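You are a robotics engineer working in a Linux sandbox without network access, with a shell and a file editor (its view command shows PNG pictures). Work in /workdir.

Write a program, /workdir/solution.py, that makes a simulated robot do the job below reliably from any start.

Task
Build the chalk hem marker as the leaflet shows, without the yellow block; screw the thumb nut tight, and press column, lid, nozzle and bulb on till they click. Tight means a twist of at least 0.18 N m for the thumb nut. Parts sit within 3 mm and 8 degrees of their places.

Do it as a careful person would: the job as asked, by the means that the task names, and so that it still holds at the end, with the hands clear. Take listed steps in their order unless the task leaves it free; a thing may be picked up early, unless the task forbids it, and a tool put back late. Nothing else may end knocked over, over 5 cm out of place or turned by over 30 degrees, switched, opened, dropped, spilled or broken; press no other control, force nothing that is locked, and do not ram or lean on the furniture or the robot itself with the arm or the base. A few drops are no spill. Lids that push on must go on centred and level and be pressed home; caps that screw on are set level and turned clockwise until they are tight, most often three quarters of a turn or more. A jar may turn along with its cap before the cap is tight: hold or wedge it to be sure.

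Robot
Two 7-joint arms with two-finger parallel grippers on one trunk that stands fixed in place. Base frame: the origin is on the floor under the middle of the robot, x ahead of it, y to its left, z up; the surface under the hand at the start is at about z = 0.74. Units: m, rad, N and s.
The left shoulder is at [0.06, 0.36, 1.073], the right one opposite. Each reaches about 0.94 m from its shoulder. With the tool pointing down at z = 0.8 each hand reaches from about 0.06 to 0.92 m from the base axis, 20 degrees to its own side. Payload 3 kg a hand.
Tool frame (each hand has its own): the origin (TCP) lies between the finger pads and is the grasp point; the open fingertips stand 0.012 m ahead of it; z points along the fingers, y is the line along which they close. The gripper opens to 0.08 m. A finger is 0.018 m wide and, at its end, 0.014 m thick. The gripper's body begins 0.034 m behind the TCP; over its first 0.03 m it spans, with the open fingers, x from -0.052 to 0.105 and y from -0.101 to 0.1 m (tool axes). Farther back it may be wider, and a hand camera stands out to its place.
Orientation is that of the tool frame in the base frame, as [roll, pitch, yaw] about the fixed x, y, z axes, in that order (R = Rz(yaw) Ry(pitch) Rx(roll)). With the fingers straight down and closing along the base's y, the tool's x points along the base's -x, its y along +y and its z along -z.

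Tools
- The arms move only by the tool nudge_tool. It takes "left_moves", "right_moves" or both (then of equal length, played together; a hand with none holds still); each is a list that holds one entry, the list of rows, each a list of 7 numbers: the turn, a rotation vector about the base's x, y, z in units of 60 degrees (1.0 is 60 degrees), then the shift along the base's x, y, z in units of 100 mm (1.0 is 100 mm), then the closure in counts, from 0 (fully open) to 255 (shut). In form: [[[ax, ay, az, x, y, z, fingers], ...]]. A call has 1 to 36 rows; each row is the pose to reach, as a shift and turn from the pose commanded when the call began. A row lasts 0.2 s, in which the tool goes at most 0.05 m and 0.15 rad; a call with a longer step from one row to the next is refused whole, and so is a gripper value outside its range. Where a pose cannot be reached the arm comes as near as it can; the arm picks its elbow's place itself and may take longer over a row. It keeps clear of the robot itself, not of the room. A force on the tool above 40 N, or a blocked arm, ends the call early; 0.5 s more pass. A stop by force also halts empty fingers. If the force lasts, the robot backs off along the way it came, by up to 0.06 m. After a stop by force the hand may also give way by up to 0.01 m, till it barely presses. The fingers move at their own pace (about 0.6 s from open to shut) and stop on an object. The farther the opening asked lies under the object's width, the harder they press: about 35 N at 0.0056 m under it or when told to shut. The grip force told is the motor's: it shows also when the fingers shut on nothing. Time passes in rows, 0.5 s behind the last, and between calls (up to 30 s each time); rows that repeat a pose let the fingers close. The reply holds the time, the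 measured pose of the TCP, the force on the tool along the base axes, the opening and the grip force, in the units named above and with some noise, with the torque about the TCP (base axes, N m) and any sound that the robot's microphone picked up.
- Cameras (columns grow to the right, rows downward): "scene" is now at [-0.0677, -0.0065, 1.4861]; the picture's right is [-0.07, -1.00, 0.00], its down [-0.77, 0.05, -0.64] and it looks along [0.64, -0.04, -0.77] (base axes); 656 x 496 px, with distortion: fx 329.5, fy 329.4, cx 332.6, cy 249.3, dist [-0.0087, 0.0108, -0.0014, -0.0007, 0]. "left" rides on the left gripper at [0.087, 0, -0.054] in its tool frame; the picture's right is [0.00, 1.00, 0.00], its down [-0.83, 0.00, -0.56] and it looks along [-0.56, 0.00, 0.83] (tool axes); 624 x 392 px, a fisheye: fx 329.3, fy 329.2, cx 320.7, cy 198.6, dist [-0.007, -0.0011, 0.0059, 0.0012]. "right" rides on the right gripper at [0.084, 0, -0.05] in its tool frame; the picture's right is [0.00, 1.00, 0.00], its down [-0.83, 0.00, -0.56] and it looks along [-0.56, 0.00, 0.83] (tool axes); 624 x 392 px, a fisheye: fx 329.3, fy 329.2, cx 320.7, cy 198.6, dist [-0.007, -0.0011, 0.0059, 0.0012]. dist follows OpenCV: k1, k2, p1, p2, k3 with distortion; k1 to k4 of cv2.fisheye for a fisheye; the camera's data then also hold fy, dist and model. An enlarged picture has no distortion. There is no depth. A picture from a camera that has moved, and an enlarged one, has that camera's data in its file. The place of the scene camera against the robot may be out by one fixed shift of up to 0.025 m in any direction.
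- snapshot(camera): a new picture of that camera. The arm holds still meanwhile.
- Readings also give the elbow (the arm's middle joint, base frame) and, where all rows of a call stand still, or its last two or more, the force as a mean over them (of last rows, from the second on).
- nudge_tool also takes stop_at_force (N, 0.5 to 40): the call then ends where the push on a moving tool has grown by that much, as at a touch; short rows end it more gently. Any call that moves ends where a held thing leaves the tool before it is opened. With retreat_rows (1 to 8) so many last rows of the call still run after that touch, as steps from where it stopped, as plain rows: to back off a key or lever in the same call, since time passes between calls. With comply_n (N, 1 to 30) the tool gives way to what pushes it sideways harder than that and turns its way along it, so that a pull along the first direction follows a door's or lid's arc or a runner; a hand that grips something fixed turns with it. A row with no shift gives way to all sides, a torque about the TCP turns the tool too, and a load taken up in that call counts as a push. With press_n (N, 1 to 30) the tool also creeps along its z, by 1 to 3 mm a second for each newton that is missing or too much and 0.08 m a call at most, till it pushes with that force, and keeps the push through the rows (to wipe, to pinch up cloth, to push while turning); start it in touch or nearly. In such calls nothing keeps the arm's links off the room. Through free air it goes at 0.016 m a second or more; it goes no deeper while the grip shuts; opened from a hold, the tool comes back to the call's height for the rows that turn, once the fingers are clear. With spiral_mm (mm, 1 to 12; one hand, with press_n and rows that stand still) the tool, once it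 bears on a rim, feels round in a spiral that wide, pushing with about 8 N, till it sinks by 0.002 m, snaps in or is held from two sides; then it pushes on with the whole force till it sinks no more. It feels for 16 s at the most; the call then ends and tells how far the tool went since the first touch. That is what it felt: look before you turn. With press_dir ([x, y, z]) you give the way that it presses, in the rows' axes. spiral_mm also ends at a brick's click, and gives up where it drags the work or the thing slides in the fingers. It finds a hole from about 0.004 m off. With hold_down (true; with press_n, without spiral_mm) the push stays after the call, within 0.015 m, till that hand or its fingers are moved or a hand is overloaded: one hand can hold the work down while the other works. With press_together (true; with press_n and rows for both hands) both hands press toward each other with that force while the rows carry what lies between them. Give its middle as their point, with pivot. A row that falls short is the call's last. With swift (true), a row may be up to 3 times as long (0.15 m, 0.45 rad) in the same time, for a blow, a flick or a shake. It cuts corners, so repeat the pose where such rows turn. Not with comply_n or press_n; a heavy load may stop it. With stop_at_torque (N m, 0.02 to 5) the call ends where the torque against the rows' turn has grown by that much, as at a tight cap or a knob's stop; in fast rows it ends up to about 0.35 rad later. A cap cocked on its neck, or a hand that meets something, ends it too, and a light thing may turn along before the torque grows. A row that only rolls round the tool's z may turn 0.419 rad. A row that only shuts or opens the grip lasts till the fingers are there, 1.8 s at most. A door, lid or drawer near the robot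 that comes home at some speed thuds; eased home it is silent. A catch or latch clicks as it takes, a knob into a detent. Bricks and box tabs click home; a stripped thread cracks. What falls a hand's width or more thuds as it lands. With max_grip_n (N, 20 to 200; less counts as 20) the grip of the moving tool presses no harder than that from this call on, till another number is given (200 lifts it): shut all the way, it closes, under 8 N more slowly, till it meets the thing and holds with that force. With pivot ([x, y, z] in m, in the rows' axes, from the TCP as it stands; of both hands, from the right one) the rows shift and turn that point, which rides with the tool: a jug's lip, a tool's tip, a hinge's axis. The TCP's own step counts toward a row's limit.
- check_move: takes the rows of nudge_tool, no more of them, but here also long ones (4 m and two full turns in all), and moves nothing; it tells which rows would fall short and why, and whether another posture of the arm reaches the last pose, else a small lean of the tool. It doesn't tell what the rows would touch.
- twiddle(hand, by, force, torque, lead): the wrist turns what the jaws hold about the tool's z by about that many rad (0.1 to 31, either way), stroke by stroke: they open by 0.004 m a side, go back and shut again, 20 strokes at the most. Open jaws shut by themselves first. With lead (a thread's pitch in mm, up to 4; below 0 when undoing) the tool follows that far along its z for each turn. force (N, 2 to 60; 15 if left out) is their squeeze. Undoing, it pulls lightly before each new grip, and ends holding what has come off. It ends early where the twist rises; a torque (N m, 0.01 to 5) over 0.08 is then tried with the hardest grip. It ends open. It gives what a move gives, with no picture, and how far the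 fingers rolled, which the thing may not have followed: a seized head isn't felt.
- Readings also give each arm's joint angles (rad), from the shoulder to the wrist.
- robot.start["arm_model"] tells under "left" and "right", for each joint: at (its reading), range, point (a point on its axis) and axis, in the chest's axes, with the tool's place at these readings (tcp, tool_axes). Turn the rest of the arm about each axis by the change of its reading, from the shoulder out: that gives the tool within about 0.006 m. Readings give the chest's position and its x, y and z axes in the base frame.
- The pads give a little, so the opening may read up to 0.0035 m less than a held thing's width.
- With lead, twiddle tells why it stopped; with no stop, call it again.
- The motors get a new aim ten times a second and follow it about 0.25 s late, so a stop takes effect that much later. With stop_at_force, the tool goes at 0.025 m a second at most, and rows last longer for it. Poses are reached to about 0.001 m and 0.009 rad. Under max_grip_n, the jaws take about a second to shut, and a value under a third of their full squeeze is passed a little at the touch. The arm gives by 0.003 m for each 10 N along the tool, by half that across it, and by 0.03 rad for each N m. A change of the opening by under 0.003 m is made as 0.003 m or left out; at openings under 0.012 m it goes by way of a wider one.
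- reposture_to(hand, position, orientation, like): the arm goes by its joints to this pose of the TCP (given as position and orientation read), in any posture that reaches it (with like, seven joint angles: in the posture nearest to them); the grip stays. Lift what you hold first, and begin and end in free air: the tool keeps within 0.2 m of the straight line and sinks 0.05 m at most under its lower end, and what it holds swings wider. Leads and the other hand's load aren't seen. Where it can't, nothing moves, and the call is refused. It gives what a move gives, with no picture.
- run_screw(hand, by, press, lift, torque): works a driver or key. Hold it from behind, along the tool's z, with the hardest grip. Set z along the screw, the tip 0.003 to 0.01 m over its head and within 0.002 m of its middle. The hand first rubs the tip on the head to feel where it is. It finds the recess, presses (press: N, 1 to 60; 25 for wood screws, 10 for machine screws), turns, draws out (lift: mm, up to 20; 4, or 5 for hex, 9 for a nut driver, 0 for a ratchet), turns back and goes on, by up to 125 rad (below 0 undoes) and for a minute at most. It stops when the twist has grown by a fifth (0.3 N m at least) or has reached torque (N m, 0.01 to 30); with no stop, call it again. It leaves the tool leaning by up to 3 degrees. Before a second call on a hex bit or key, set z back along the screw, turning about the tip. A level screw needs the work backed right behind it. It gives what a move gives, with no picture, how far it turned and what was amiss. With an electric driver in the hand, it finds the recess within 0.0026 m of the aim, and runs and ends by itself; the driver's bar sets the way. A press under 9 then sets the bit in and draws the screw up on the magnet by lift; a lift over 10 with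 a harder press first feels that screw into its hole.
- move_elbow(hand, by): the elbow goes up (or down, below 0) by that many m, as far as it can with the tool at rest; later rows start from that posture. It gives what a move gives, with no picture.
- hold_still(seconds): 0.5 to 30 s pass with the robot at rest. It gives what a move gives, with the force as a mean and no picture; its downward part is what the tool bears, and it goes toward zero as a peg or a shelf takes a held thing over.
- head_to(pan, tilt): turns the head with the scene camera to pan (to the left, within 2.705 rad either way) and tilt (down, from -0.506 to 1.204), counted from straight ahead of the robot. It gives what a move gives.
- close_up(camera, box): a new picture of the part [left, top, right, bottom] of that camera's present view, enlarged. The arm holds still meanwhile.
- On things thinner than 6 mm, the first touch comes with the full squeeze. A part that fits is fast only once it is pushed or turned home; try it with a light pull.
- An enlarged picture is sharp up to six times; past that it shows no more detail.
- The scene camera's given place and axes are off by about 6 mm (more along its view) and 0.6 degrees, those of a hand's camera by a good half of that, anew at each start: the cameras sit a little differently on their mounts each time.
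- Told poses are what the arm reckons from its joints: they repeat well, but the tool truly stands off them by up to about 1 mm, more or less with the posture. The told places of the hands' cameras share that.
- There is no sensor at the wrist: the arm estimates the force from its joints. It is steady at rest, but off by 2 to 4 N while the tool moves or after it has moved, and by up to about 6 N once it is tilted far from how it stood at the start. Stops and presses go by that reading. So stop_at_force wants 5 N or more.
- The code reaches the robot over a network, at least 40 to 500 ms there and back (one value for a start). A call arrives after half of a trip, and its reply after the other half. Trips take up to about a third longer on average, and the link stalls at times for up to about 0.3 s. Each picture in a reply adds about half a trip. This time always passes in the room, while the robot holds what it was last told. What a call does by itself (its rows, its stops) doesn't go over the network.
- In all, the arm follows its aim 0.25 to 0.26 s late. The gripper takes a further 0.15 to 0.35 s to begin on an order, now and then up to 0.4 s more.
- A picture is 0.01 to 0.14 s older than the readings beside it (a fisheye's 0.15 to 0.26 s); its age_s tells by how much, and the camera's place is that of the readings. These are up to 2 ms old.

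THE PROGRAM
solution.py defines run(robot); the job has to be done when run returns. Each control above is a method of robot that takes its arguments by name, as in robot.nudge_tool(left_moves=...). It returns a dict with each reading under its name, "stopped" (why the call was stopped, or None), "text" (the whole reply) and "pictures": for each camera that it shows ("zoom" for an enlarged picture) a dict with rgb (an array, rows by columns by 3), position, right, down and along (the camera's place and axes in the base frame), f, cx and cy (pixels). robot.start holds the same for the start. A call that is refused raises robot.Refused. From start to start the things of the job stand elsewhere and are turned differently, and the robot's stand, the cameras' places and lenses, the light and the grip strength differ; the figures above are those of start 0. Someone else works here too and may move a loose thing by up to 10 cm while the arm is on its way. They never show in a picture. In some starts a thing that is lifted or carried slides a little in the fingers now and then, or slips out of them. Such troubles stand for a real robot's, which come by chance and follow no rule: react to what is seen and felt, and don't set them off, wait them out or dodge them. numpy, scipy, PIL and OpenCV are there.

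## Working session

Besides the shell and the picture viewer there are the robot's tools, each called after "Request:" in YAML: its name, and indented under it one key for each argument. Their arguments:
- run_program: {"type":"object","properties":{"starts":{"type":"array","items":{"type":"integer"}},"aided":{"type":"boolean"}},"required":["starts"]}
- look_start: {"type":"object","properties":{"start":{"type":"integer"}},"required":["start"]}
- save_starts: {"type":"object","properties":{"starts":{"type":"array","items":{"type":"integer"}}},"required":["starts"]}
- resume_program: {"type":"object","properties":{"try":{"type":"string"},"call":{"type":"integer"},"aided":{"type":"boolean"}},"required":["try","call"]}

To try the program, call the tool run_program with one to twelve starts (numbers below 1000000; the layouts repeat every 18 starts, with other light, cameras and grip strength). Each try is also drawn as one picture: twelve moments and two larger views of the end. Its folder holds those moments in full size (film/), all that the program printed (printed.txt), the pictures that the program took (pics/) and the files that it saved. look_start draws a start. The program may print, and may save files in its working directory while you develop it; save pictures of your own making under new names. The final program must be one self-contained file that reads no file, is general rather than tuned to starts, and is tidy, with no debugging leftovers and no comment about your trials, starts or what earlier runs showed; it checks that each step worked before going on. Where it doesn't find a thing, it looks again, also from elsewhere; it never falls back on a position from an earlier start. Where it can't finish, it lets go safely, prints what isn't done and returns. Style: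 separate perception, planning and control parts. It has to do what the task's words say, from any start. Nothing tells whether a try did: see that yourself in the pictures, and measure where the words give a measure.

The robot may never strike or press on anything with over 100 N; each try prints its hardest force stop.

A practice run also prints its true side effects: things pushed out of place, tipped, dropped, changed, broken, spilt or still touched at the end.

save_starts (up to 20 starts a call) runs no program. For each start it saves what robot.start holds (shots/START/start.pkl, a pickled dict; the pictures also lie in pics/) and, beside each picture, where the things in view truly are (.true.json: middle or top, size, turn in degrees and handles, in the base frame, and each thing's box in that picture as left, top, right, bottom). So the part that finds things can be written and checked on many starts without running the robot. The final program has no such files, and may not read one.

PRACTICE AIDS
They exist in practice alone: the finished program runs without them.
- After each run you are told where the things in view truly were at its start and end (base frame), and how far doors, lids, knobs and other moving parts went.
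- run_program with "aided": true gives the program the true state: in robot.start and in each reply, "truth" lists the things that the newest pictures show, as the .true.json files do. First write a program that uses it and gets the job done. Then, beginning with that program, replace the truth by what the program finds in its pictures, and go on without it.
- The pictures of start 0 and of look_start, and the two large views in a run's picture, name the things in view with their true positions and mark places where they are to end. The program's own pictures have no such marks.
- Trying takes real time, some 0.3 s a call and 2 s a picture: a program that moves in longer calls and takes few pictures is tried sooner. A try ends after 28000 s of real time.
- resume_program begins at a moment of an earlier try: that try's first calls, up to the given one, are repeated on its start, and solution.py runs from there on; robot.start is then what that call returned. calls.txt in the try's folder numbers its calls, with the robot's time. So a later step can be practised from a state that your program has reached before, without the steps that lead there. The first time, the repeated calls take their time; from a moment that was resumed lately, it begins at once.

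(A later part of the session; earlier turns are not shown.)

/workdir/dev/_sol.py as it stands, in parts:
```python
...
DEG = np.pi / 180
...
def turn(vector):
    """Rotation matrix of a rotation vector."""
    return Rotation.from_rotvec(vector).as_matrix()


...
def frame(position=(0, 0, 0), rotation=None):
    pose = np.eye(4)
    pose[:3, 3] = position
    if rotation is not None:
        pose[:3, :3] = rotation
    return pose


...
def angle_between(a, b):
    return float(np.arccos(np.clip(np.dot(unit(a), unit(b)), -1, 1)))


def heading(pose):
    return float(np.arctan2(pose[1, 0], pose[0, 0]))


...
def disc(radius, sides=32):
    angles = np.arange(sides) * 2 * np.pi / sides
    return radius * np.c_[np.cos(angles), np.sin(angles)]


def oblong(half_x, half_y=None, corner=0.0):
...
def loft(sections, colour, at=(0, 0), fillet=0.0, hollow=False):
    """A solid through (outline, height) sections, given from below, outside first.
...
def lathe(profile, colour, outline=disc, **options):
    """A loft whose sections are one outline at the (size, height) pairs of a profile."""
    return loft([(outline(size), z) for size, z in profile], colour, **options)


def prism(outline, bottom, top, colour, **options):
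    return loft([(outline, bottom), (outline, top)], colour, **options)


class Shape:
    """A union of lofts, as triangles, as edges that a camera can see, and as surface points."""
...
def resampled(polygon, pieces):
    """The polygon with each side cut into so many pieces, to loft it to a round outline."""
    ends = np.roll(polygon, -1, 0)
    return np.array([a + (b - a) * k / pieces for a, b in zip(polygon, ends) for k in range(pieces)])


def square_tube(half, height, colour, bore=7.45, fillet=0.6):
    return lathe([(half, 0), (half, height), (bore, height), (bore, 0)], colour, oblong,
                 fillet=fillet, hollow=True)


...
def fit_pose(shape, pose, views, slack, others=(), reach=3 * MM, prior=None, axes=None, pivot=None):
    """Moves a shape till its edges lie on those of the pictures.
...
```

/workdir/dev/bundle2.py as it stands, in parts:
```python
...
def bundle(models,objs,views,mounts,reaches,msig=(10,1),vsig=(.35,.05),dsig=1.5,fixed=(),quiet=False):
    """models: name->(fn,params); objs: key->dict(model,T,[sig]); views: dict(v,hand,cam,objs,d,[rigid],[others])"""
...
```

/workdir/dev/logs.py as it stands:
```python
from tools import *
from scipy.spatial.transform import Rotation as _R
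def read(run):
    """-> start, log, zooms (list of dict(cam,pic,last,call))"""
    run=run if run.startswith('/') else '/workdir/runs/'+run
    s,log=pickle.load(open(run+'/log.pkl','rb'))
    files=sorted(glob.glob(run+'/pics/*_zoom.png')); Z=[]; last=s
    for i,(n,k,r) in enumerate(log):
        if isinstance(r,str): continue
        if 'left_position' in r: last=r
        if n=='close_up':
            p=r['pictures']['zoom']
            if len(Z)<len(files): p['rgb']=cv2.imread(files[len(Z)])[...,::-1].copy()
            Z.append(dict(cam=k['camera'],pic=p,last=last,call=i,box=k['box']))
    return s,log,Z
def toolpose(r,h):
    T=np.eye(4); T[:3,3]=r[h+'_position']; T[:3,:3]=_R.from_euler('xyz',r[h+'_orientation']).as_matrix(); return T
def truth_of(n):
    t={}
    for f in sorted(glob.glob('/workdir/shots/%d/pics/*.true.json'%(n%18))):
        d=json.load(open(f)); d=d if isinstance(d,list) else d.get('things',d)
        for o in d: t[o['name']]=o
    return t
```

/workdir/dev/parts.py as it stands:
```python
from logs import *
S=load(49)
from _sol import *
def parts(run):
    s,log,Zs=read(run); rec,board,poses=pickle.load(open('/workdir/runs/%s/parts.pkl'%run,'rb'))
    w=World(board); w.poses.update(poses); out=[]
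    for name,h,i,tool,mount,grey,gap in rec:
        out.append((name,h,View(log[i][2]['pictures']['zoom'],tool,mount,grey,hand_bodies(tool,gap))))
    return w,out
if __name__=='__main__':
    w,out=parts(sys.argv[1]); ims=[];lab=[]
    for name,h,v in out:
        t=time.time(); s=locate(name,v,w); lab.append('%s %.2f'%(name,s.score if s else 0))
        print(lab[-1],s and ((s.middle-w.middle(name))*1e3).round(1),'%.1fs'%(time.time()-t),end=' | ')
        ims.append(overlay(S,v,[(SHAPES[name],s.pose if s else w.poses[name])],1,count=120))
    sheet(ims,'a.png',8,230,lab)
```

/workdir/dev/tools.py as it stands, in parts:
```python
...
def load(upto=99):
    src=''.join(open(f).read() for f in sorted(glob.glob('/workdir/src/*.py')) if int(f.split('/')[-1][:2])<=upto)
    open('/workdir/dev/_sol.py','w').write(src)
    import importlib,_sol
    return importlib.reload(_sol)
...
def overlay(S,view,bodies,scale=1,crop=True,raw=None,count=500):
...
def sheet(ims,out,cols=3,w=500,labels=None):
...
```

View /workdir/dev/a.png

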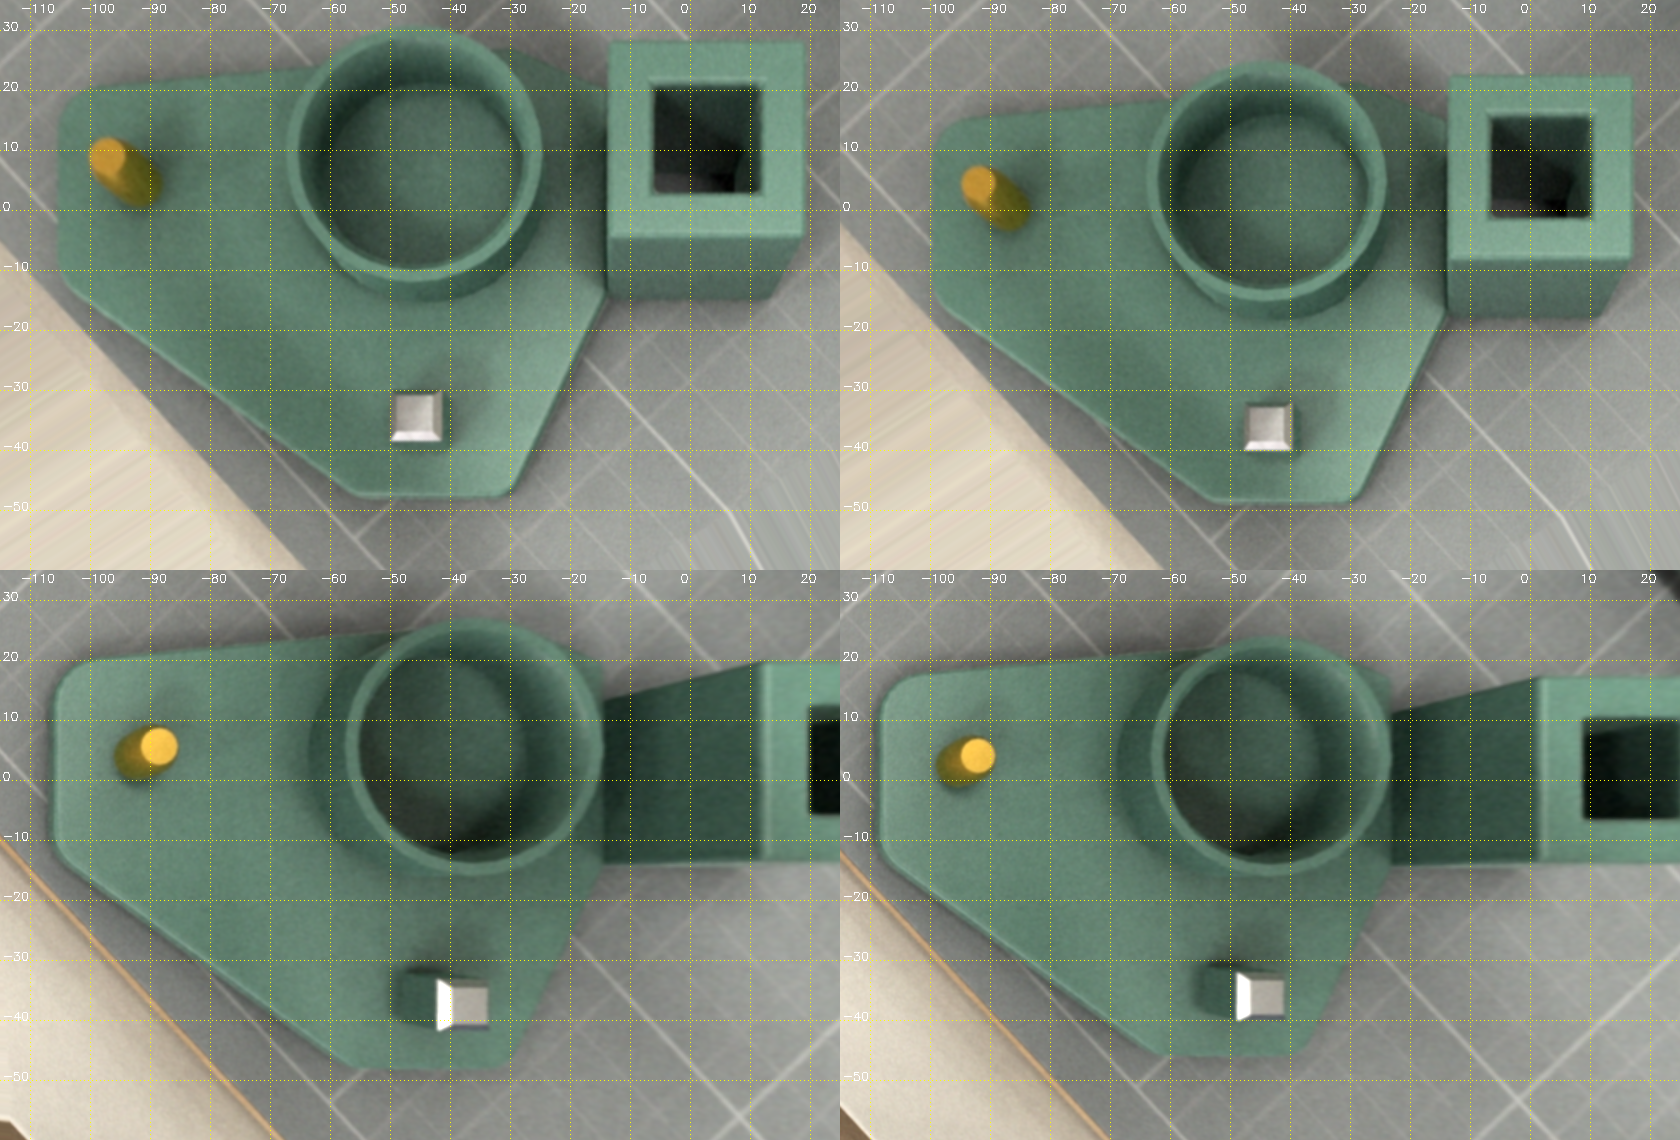

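```bash
cd /workdir/dev && cat > pm.py <<'E'
from tools import *
S=load(30)
from _sol import *
def block(h):
    def f(p): return Shape(square_tube(p['o'],p['h'],h,p['i'],p['f']),spacing=.02)
    return f
def lid(p): return Shape(lathe([(p['r'],0),(p['r'],p['h']-p['c1']),(p['r']-p['c'],p['h']),(p['i2'],p['h']),(p['i'],p['h']-p['c2']),(p['i'],p['l']),(14,p['l']),(14,0)],'black',hollow=True),spacing=.02)
def jar(p): return Shape(lathe([(p['r'],0),(p['r'],p['b0']),(p['r'],p['b1']),(p['r'],p['s']),(p['n'],p['s']),(p['n'],p['h']-p['c1']),(p['n']-p['c'],p['h']),(p['i'],p['h']),(p['i'],p['l'])],['white','blue']+['white']*6),spacing=.02)
def sieve(p): return Shape(lathe([(p['r'],0),(p['r'],p['h']),(p['i'],p['h']),(p['i'],p['l'])],'brass'),spacing=.02)
def pipe(p): return Shape(prism(oblong(p['w'],p['l']),p['z'],p['h'],'brass',fillet=p['f']),*[lathe([(p['t'],0),(p['r'],p['c']),(p['r'],p['z'])],'brass',at=(0,s*p['d'])) for s in (1,-1)],spacing=.02)
def nut(p): return Shape(loft([(resampled(disc(p['r'],12),3),0),(resampled(disc(p['r'],12),3),p['h']),(disc(p['i'],36),p['h']),(disc(p['i'],36),0)],'brass',hollow=True),spacing=.02)
def nozzle(p):
    fan=np.array([[p['f0'],-p['w']],[-p['f0'],-p['w']],[-p['f1'],-p['l']+p['e']],[-p['f1'],-p['l']],[p['f1'],-p['l']],[p['f1'],-p['l']+p['e']]])
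    sq=resampled(oblong(p['w']),6); c=lambda r: np.roll(disc(r,24),-3,0); so=resampled(oblong(p['s']),6)
    return Shape(loft([(so,10),(so,0),(sq,0),(sq,p['h']),(c(p['i2']),p['h']),(c(p['i']),p['h']-1),(c(p['i']),p['h']-9)],'cream',fillet=p['bf']),prism(fan,p['z0'],p['z1'],'cream',fillet=p['fil']),spacing=.02)
BZ=[14,18,23,28,33,38,43,47,51,54]
def bulb(p): return Shape(lathe([(p['n'],0),(p['n'],p['nh']),(p['n']-1,p['nh']+.01)]+[(p['r%d'%i],z) for i,z in enumerate(BZ)]+[(3,p['h'])],['black','black']+['red']*(len(BZ)+1)),spacing=.02)
def peg(w,w2,c,z0,z1,at): return lathe([(w,z0),(w,z1-c),(w2,z1)],'any',oblong,at=at)
PL=[(-14,20),(-30,27),(-101,20),(-106,15),(-106,-12),(-56,-48),(-30,-48),(-14,-14)]
def carriage(p):
    pl=np.array([[p['x%d'%i],p['y%d'%i]] for i in range(8)])
    return Shape(square_tube(p['o'],p['h'],'green',p['i'],p['f']),
      prism(pl,0,p['t'],'green',fillet=p['pf']),
      lathe([(p['co'],p['t']),(p['co'],p['ch']),(p['ci'],p['ch']),(p['ci'],p['t'])],'green',at=(p['cx'],p['cy']),hollow=True,fillet=p['cf']),
      peg(p['w'],p['w2'],p['pc'],p['t'],p['ph'],(p['nx'],p['ny'])),
      lathe([(p['br'],p['t']),(p['br'],p['bh']-p['bc']),(p['br2'],p['bh'])],'brass',at=(p['bx'],p['by'])),spacing=.02)
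def column(p): return Shape(prism(oblong(p['fo']),0,p['fh'],'any',fillet=p['ff']),lathe([(p['w'],p['fh']),(p['w'],p['s']),(p['w2'],p['t'])],'cream',oblong),lathe([(p['r'],p['t']),(p['r'],p['h']-p['c']),(p['r2'],p['h'])],'any'),spacing=.02)
M={
'lid':(lid,dict(r=17.2,h=15,c=1,c1=1,i2=4.15,i=3.35,c2=1,l=8)),
'jar':(jar,dict(r=16,b0=12,b1=26,s=33,n=13.5,h=42,c=.8,c1=.8,i=10.7,l=25)),
'sieve':(sieve,dict(r=10,h=13,i=8.75,l=10)),
'pipe':(pipe,dict(w=6,l=27,z=8,h=20,f=2,t=1.5,r=2.7,c=1.5,d=20)),
'nut':(nut,dict(r=15,h=11,i=3.3)),
'blue block':(block('blue'),dict(o=13,h=28,i=7.45,f=.6)),
'red block':(block('red'),dict(o=13,h=14,i=7.45,f=.6)),
'sleeve':(block('black'),dict(o=12,h=22,i=7.45,f=.6)),
'nozzle':(nozzle,dict(w=9,h=49,f0=4.7,f1=12,l=36,e=3,z0=0.1,z1=6,i2=4.1,i=3.3,fil=1,s=4.3,bf=.5)),
'bulb':(bulb,dict(n=8.8,nh=12,h=55.9,**{'r%d'%i:r for i,r in enumerate([9.5,12.45,15.6,17.8,18.85,18.9,18.1,16.45,13.5,9.15])})),
'carriage':(carriage,dict(o=14,h=30,i=7.4,f=.8,t=5,pf=1,co=19.3,ch=15,ci=17,cf=.5,cx=-44,cy=4,w=4,w2=2.8,pc=1.3,ph=15,nx=-44,ny=-36,br=3.8,br2=2.8,bc=2,bh=15,bx=-92,by=4,
   **{k+str(i):v for i,q in enumerate(PL) for k,v in zip('xy',q)})),
'column':(column,dict(fo=14,fh=18,ff=.8,w=7,s=108,w2=5,t=110,r=2.95,h=125,c=1,r2=2)),
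}
E
cat > t9.py <<'E'
import parts as PP
from bundle2 import *
from pm import M
from _sol import *
objs={};views=[];mounts={}
for run in sys.argv[1:]:
    w,out=PP.parts(run)
    for name in M:
        vs=[(h,v) for n,h,v in out if n==name]; sh=M[name][0](M[name][1]); T=w.poses[name]
        if name=='carriage':
            T=frame(np.r_[T[:2,3],.749],turn(heading(T)*Z)); T=fit_pose(Shape(square_tube(14,30,'green',fillet=.8)),T,[v for h,v in vs],[.005,.005,.001,.002,.002,.1],reach=.006).pose
        fits=[fit_pose(sh,T@frame(rotation=turn(a*DEG*Z)),[v for h,v in vs],[.003]*3+[.05]*3,reach=.003) for a in ((0,10,20) if name=='nut' else (0,))]
        objs[run,name]=dict(model=name,T=max(fits,key=lambda f:f.support).pose)
        for h,v in vs:
            mounts[run,h]=np.zeros(6); views.append(dict(v=v,hand=(run,h),cam=v.camera,objs=[(run,name)],d=np.zeros(6)))
fx=[('lid','h'),('jar','h'),('nut','h'),('blue block','h'),('red block','h'),('sleeve','h'),('carriage','h'),('column','h'),('nozzle','h'),('pipe','l'),('carriage','x0'),('carriage','x7')]
fx=[('carriage','x0'),('carriage','x7')]
sd=bundle(M,objs,views,mounts,[1.5,1.2,1,.8,.6,.5,.4,.4,.3,.3],msig=(1.1,.3),vsig=(.3,.04),fixed=fx)
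for h in mounts: print(h,mounts[h].round(2),sd[h].round(2))
print(np.array([w['d'] for w in views]).std(0))
print([(k[1][:4],round(o['T'][2,3]*1e3,1),round(angle_between(o['T'][:3,2],Z)/DEG,1)) for k,o in objs.items()])
print([(w['objs'][0][1][:3],round(float(list(w['sup'].values())[0]),2)) for w in views if w['sup']])
pickle.dump((({n:p for n,(f,p) in M.items()}),objs),open('b3.pkl','wb'))
sel=[w for w in views if w['objs'][0][1] in ('carriage','jar','pipe')][:12]
sheet([overlay(S,w['v'],[(M[n[1]][0](M[n[1]][1]),objs[n]['T']) for n in w['objs']],1.5,count=300) for w in sel],'a.png',4,460)
E
export OMP_NUM_THREADS=1 OPENBLAS_NUM_THREADS=1; time python3 t9.py 009_start0 009_start14
```

```text
lid r=17.30 h=15.10 c=1.00 c1=1.04 i2=4.19 i=3.49 c2=0.70 l=8.05?
jar r=16.13 b0=11.37 b1=25.57 s=32.55 n=13.56 h=40.58 c=0.95? c1=-0.37 i=10.81 l=24.59?
sieve r=9.88 h=12.16 i=8.80 l=9.58
pipe w=5.72 l=26.18 z=8.61? h=19.05? f=-0.35 t=1.04? r=2.57 c=0.86? d=19.88
nut r=15.23 h=11.17 i=3.36
blue block o=13.09 h=28.25 i=7.59 f=0.63
red block o=13.13 h=14.32 i=7.54 f=0.81
sleeve o=11.94 h=22.38 i=7.59 f=0.61
nozzle w=9.08 h=49.23 f0=4.93 f1=12.51 l=36.06 e=0.88? z0=0.07 z1=6.14 i2=3.39 i=4.58? fil=0.82 s=4.44 bf=0.09
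bulb n=9.00 nh=12.15 h=56.44 r0=9.54 r1=12.48 r2=15.67 r3=17.88 r4=18.97 r5=19.14 r6=18.36 r7=16.83 r8=14.00 r9=10.27
carriage o=14.05 h=30.39 i=7.45 f=1.24? t=4.49 pf=-0.27? co=19.62 ch=15.36 ci=16.94 cf=0.71? cx=-44.09 cy=4.12 w=4.02 w2=2.86 pc=1.32 ph=15.05 nx=-44.14 ny=-35.95 br=3.96 br2=2.80 bc=2.54? bh=14.89? bx=-92.35? by=4.40? x0=-14.00? y0=19.44? x1=-29.62? y1=26.91 x2=-101.09? y2=20.51? x3=-105.79? y3=15.46? x4=-105.62? y4=-11.73? x5=-55.92? y5=-47.71? x6=-30.56? y6=-47.54? x7=-14.00? y7=-12.47?
column fo=14.20 fh=18.02? ff=0.04? w=7.08 s=109.02? w2=5.04 t=111.03? r=3.04 h=126.17? c=1.62? r2=1.99
('009_start0', 'right') [-0.33 -0.05 -0.13 -0.    0.14  0.04] [0.32 0.25 0.37 0.07 0.12 0.13]
('009_start0', 'left') [ 0.77 -0.33 -0.45 -0.03  0.02  0.02] [0.28 0.32 0.5  0.07 0.1  0.13]
('009_start14', 'right') [-0.44 -0.06  0.41 -0.09  0.13 -0.  ] [0.35 0.27 0.39 0.07 0.13 0.14]
('009_start14', 'left') [-0.31 -1.28  1.09 -0.26  0.27 -0.26] [0.28 0.28 0.44 0.08 0.1  0.1 ]
[0.11797019 0.13036502 0.10269555 0.00671071 0.00591876 0.00296042]
[('lid', np.float64(749.2), 0.1), ('jar', np.float64(750.4), 0.0), ('siev', np.float64(749.7), 0.1), ('pipe', np.float64(749.7), 6.2), ('nut', np.float64(749.0), 0.1), ('blue', np.float64(748.8), 0.3), ('red ', np.float64(748.0), 29.5), ('slee', np.float64(749.1), 0.6), ('nozz', np.float64(758.5), 90.1), ('bulb', np.float64(759.4), 77.9), ('carr', np.float64(748.6), 0.2), ('colu', np.float64(748.4), 0.1), ('lid', np.float64(749.1), 0.1), ('jar', np.float64(750.7), 0.1), ('siev', np.float64(740.9), 1.8), ('pipe', np.float64(749.5), 5.5), ('nut', np.float64(747.1), 0.1), ('blue', np.float64(747.5), 0.5), ('red ', np.float64(746.9), 0.1), ('slee', np.float64(747.8), 0.7), ('nozz', np.float64(750.2), 76.2), ('bulb', np.float64(760.1), 77.9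), ('carr', np.float64(747.5), 0.1), ('colu', np.float64(747.2), 0.4)]
[('lid', 0.74), ('lid', 0.9), ('lid', 0.91), ('jar', 0.87), ('jar', 0.81), ('jar', 0.81), ('sie', 0.87), ('sie', 0.82), ('sie', 0.82), ('pip', 0.92), ('pip', 0.84), ('pip', 0.39), ('nut', 0.88), ('nut', 0.89), ('nut', 0.9), ('blu', 0.97), ('blu', 0.69), ('blu', 0.85), ('red', 0.84), ('red', 0.88), ('red', 0.9), ('sle', 0.68), ('sle', 0.81), ('sle', 0.82), ('noz', 0.95), ('noz', 0.88), ('noz', 0.93), ('noz', 0.99), ('bul', 0.98), ('bul', 0.97), ('bul', 1.0), ('car', 0.85), ('car', 0.7), ('car', 0.85), ('car', 0.85), ('col', 0.9), ('col', 0.96), ('col', 0.96), ('lid', 0.78), ('lid', 0.8), ('lid', 0.94), ('jar', 0.87), ('jar', 0.8), ('jar', 0.82), ('sie', 0.2), ('sie', 0.17), ('sie', 0.18), ('pip', 0.88), ('pip', 0.57), ('pip', 0.85), ('nut', 0.84), ('nut', 0.77), ('nut', 0.89), ('blu', 0.75), ('blu', 0.99), ('blu', 0.84), ('red', 0.86), ('red', 0.56), ('red', 0.93), ('sle', 0.94), ('sle', 0.69), ('sle', 0.58), ('noz', 0.92), ('noz', 0.91), ('noz', 0.97), ('noz', 0.92), ('bul', 0.98), ('bul', 0.94), ('bul', 1.0), ('car', 0.64), ('car', 0.78), ('car', 0.71), ('car', 0.86), ('col', 0.94), ('col', 0.86), ('col', 0.96)]
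real	0m13.301s
user	0m13.037s
sys	0m0.272s
```

View /workdir/dev/a.png

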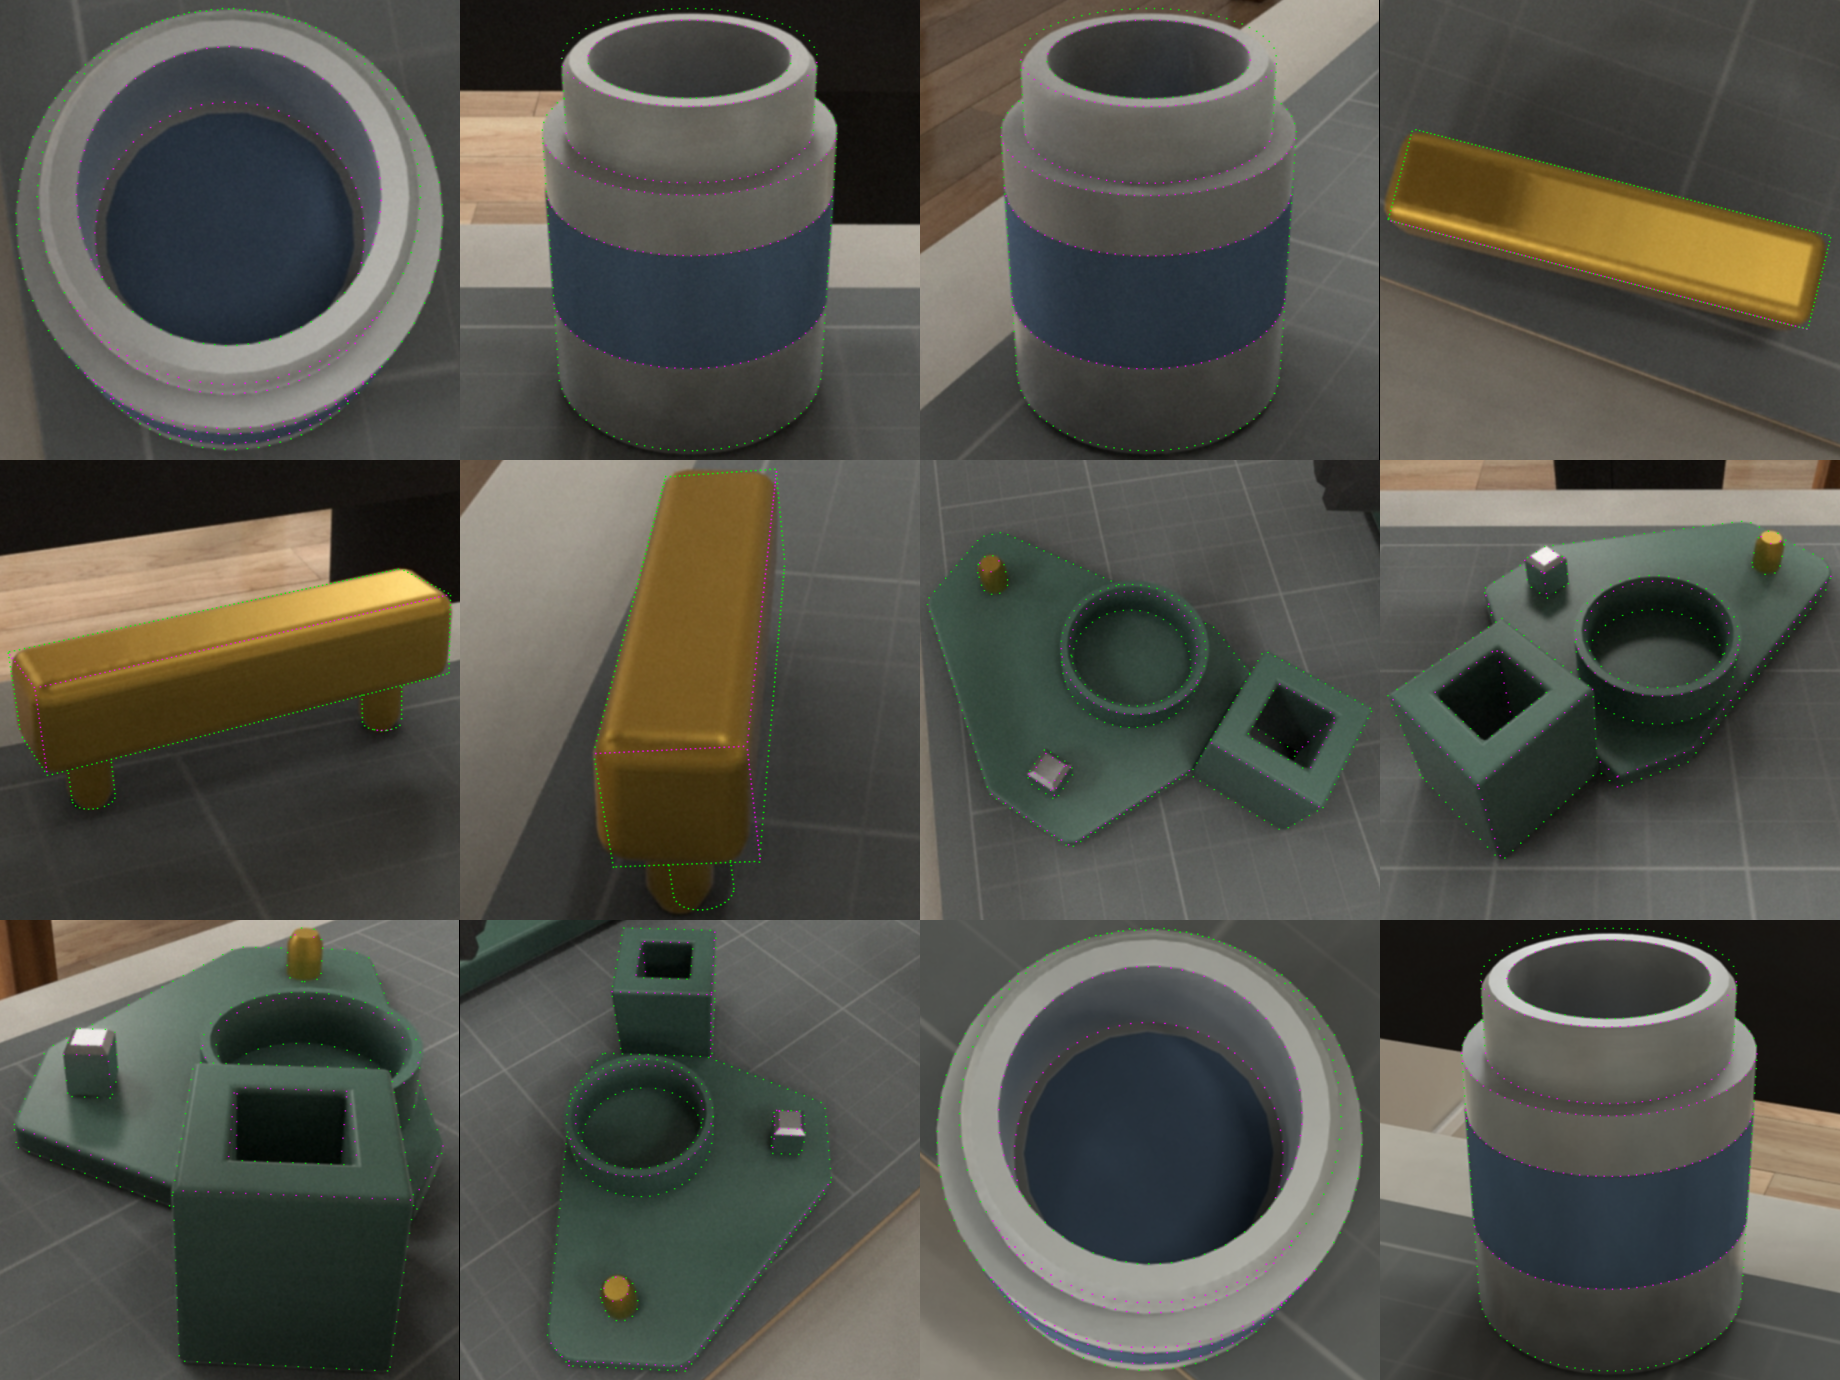

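```bash
cd /workdir/dev && python3 - <<'E'
s=open('pm.py').read()
s=s.replace("lathe([(p['r'],0),(p['r'],p['b0'])","lathe([(p['r']-p['bc'],0),(p['r'],p['bz']),(p['r'],p['b0'])").replace("(p['i'],p['l'])],['white','blue']+['white']*6)","(p['i'],p['l']),(p['i2'],p['l']),(p['i2'],p['l']-.5)],['white','white','blue']+['white']*7+['blue'])")
s=s.replace("b0=12,b1=26,s=33,n=13.5,h=42,c=.8,c1=.8,i=10.7,l=25","bc=1,bz=1.4,b0=12.7,b1=27,s=34,n=13.5,h=42,c=1,c1=1.5,i=10.7,l=26,i2=9.7")
s=s.replace("lathe([(p['r'],0),(p['r'],p['h']),(p['i'],p['h']),(p['i'],p['l'])],'brass')","lathe([(p['r']-p['bc'],0),(p['r'],p['bz']),(p['r'],p['h']),(p['i'],p['h']),(p['i'],p['l'])],'brass')").replace("r=10,h=13,i=8.75,l=10","r=9.9,h=13,i=8.75,l=10.3,bc=.8,bz=1")
s=s.replace("prism(oblong(p['w'],p['l']),p['z'],p['h'],'brass',fillet=p['f'])","rbox(p['w'],p['l'],p['z'],p['h'],p['f'])")
s=s.replace("def pipe(p)","""def rbox(w,l,z0,z1,f):
    A=np.array([10,35,62,90])*DEG; sec=[(f*(1-np.sin(a)),f*(1-np.cos(a))) for a in A]
    return loft([(oblong(w-d,l-d,f-d),z0+e) for d,e in sec]+[(oblong(w-d,l-d,f-d),z1-e) for d,e in sec[::-1]],'brass')
def pipe(p)""")
s=s.replace("t=1.5,r=2.7,c=1.5,d=20","t=1.8,r=2.9,c=2,d=20")
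open('pm.py','w').write(s)
s=open('t9.py').read()
s=s.replace("        fits=[","        if name=='pipe': T=frame(np.r_[T[:2,3],.749],turn(heading(T)*Z))\n        if name=='sieve' and '14' in run: continue\n        fits=[").replace("[.003]*3+[.05]*3","[.003]*3+([.05]*3 if name!='pipe' else [.001,.001,.05])")
s=s.replace("        for h,v in vs:\n            mounts","        if name=='pipe': objs[run,name]['sig']=[3,3,3,.01,.01,3]\n        for h,v in vs:\n            mounts")
s=s.replace("fx=[('carriage','x0'),('carriage','x7')]","fx=[('carriage',k) for k in 'x0 x7 cx cy nx ny bx by pf f cf'.split()]+[('column','h'),('nozzle','h'),('jar','h'),('sieve','h'),('pipe','h'),('pipe','d'),('bulb','h'),('nozzle','i'),('nozzle','i2'),('nozzle','e'),('column','ff')]")
s=s.replace("msig=(1.1,.3)","msig=(2,.3)").replace("('carriage','jar','pipe')][:12]","('sieve','jar','pipe','column')][:12]")
s=s.replace("print([(w['objs']","if 0: print([(w['objs']").replace("round(o['T'][2,3]*1e3,1)","round(float(o['T'][2,3])*1e3,1)")
open('t9.py','w').write(s)
E
export OMP_NUM_THREADS=1 OPENBLAS_NUM_THREADS=1; time python3 t9.py 009_start0 009_start14
```

```text
lid r=17.20 h=15.01 c=1.00 c1=1.03 i2=4.17 i=3.47 c2=0.69 l=8.05?
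jar r=16.03 bc=1.31 bz=1.64 b0=12.95 b1=27.07 s=34.03 n=13.52 h=42.00? c=0.80 c1=1.02 i=10.75 l=26.13? i2=9.92
sieve r=9.82 h=13.00? i=8.75 l=10.47 bc=0.96 bz=0.94
pipe w=5.97 l=26.98 z=7.98 h=20.00? f=2.56 t=1.80 r=2.73 c=1.86 d=20.00?
nut r=15.10 h=11.07 i=3.33
blue block o=12.97 h=27.98 i=7.52 f=0.61
red block o=13.01 h=14.18 i=7.48 f=0.81
sleeve o=11.85 h=22.20 i=7.53 f=0.59
nozzle w=9.03 h=49.00? f0=4.88 f1=11.93 l=35.89 e=3.00? z0=0.06 z1=6.12 i2=4.10? i=3.30? fil=0.90 s=4.42 bf=0.10
bulb n=8.94 nh=12.03 h=55.90? r0=9.57 r1=12.51 r2=15.68 r3=17.82 r4=18.87 r5=18.98 r6=18.14 r7=16.50 r8=13.51 r9=9.33
carriage o=13.91 h=30.03 i=7.46 f=0.80? t=4.87 pf=1.00? co=19.48 ch=15.15 ci=16.72 cf=0.50? cx=-44.00? cy=4.00? w=4.01 w2=2.85 pc=1.26 ph=14.98 nx=-44.00? ny=-36.00? br=3.94 br2=2.79 bc=2.63? bh=14.95? bx=-92.00? by=4.00? x0=-14.00? y0=19.85? x1=-29.00? y1=26.89 x2=-100.64? y2=20.60 x3=-105.46? y3=15.76? x4=-105.40? y4=-12.23? x5=-55.98? y5=-47.86 x6=-30.33 y6=-47.88 x7=-14.00? y7=-13.66?
column fo=14.19 fh=18.05 ff=0.80? w=7.02 s=108.03 w2=5.00 t=110.03 r=3.02 h=125.00? c=1.57 r2=1.98
('009_start0', 'right') [-0.39 -0.15  0.76 -0.01  0.16  0.08] [0.3  0.25 0.26 0.06 0.11 0.11]
('009_start0', 'left') [ 0.83 -0.44  0.84 -0.08  0.    0.05] [0.29 0.34 0.42 0.07 0.1  0.13]
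('009_start14', 'right') [-0.35 -0.02  1.21 -0.08  0.08  0.02] [0.34 0.28 0.3  0.07 0.13 0.12]
('009_start14', 'left') [-0.41 -1.54  2.51 -0.29  0.3  -0.26] [0.28 0.28 0.32 0.08 0.1  0.1 ]
[0.12448317 0.13485182 0.10537172 0.00672182 0.0062926  0.00282293]
[('lid', 749.2, 0.1), ('jar', 748.7, 0.1), ('siev', 748.7, 0.1), ('pipe', 749.1, 0.0), ('nut', 749.0, 0.1), ('blue', 748.9, 0.2), ('red ', 748.1, 29.5), ('slee', 749.3, 0.6), ('nozz', 758.4, 90.1), ('bulb', 759.5, 77.9), ('carr', 748.6, 0.1), ('colu', 749.1, 0.1), ('lid', 749.2, 0.1), ('jar', 749.2, 0.1), ('pipe', 749.1, 0.0), ('nut', 746.9, 0.1), ('blue', 747.4, 0.5), ('red ', 746.8, 0.1), ('slee', 747.5, 0.7), ('nozz', 750.3, 76.2), ('bulb', 760.4, 78.0), ('carr', 747.1, 0.3), ('colu', 747.7, 0.4)]
real	0m12.771s
user	0m12.520s
sys	0m0.235s
```

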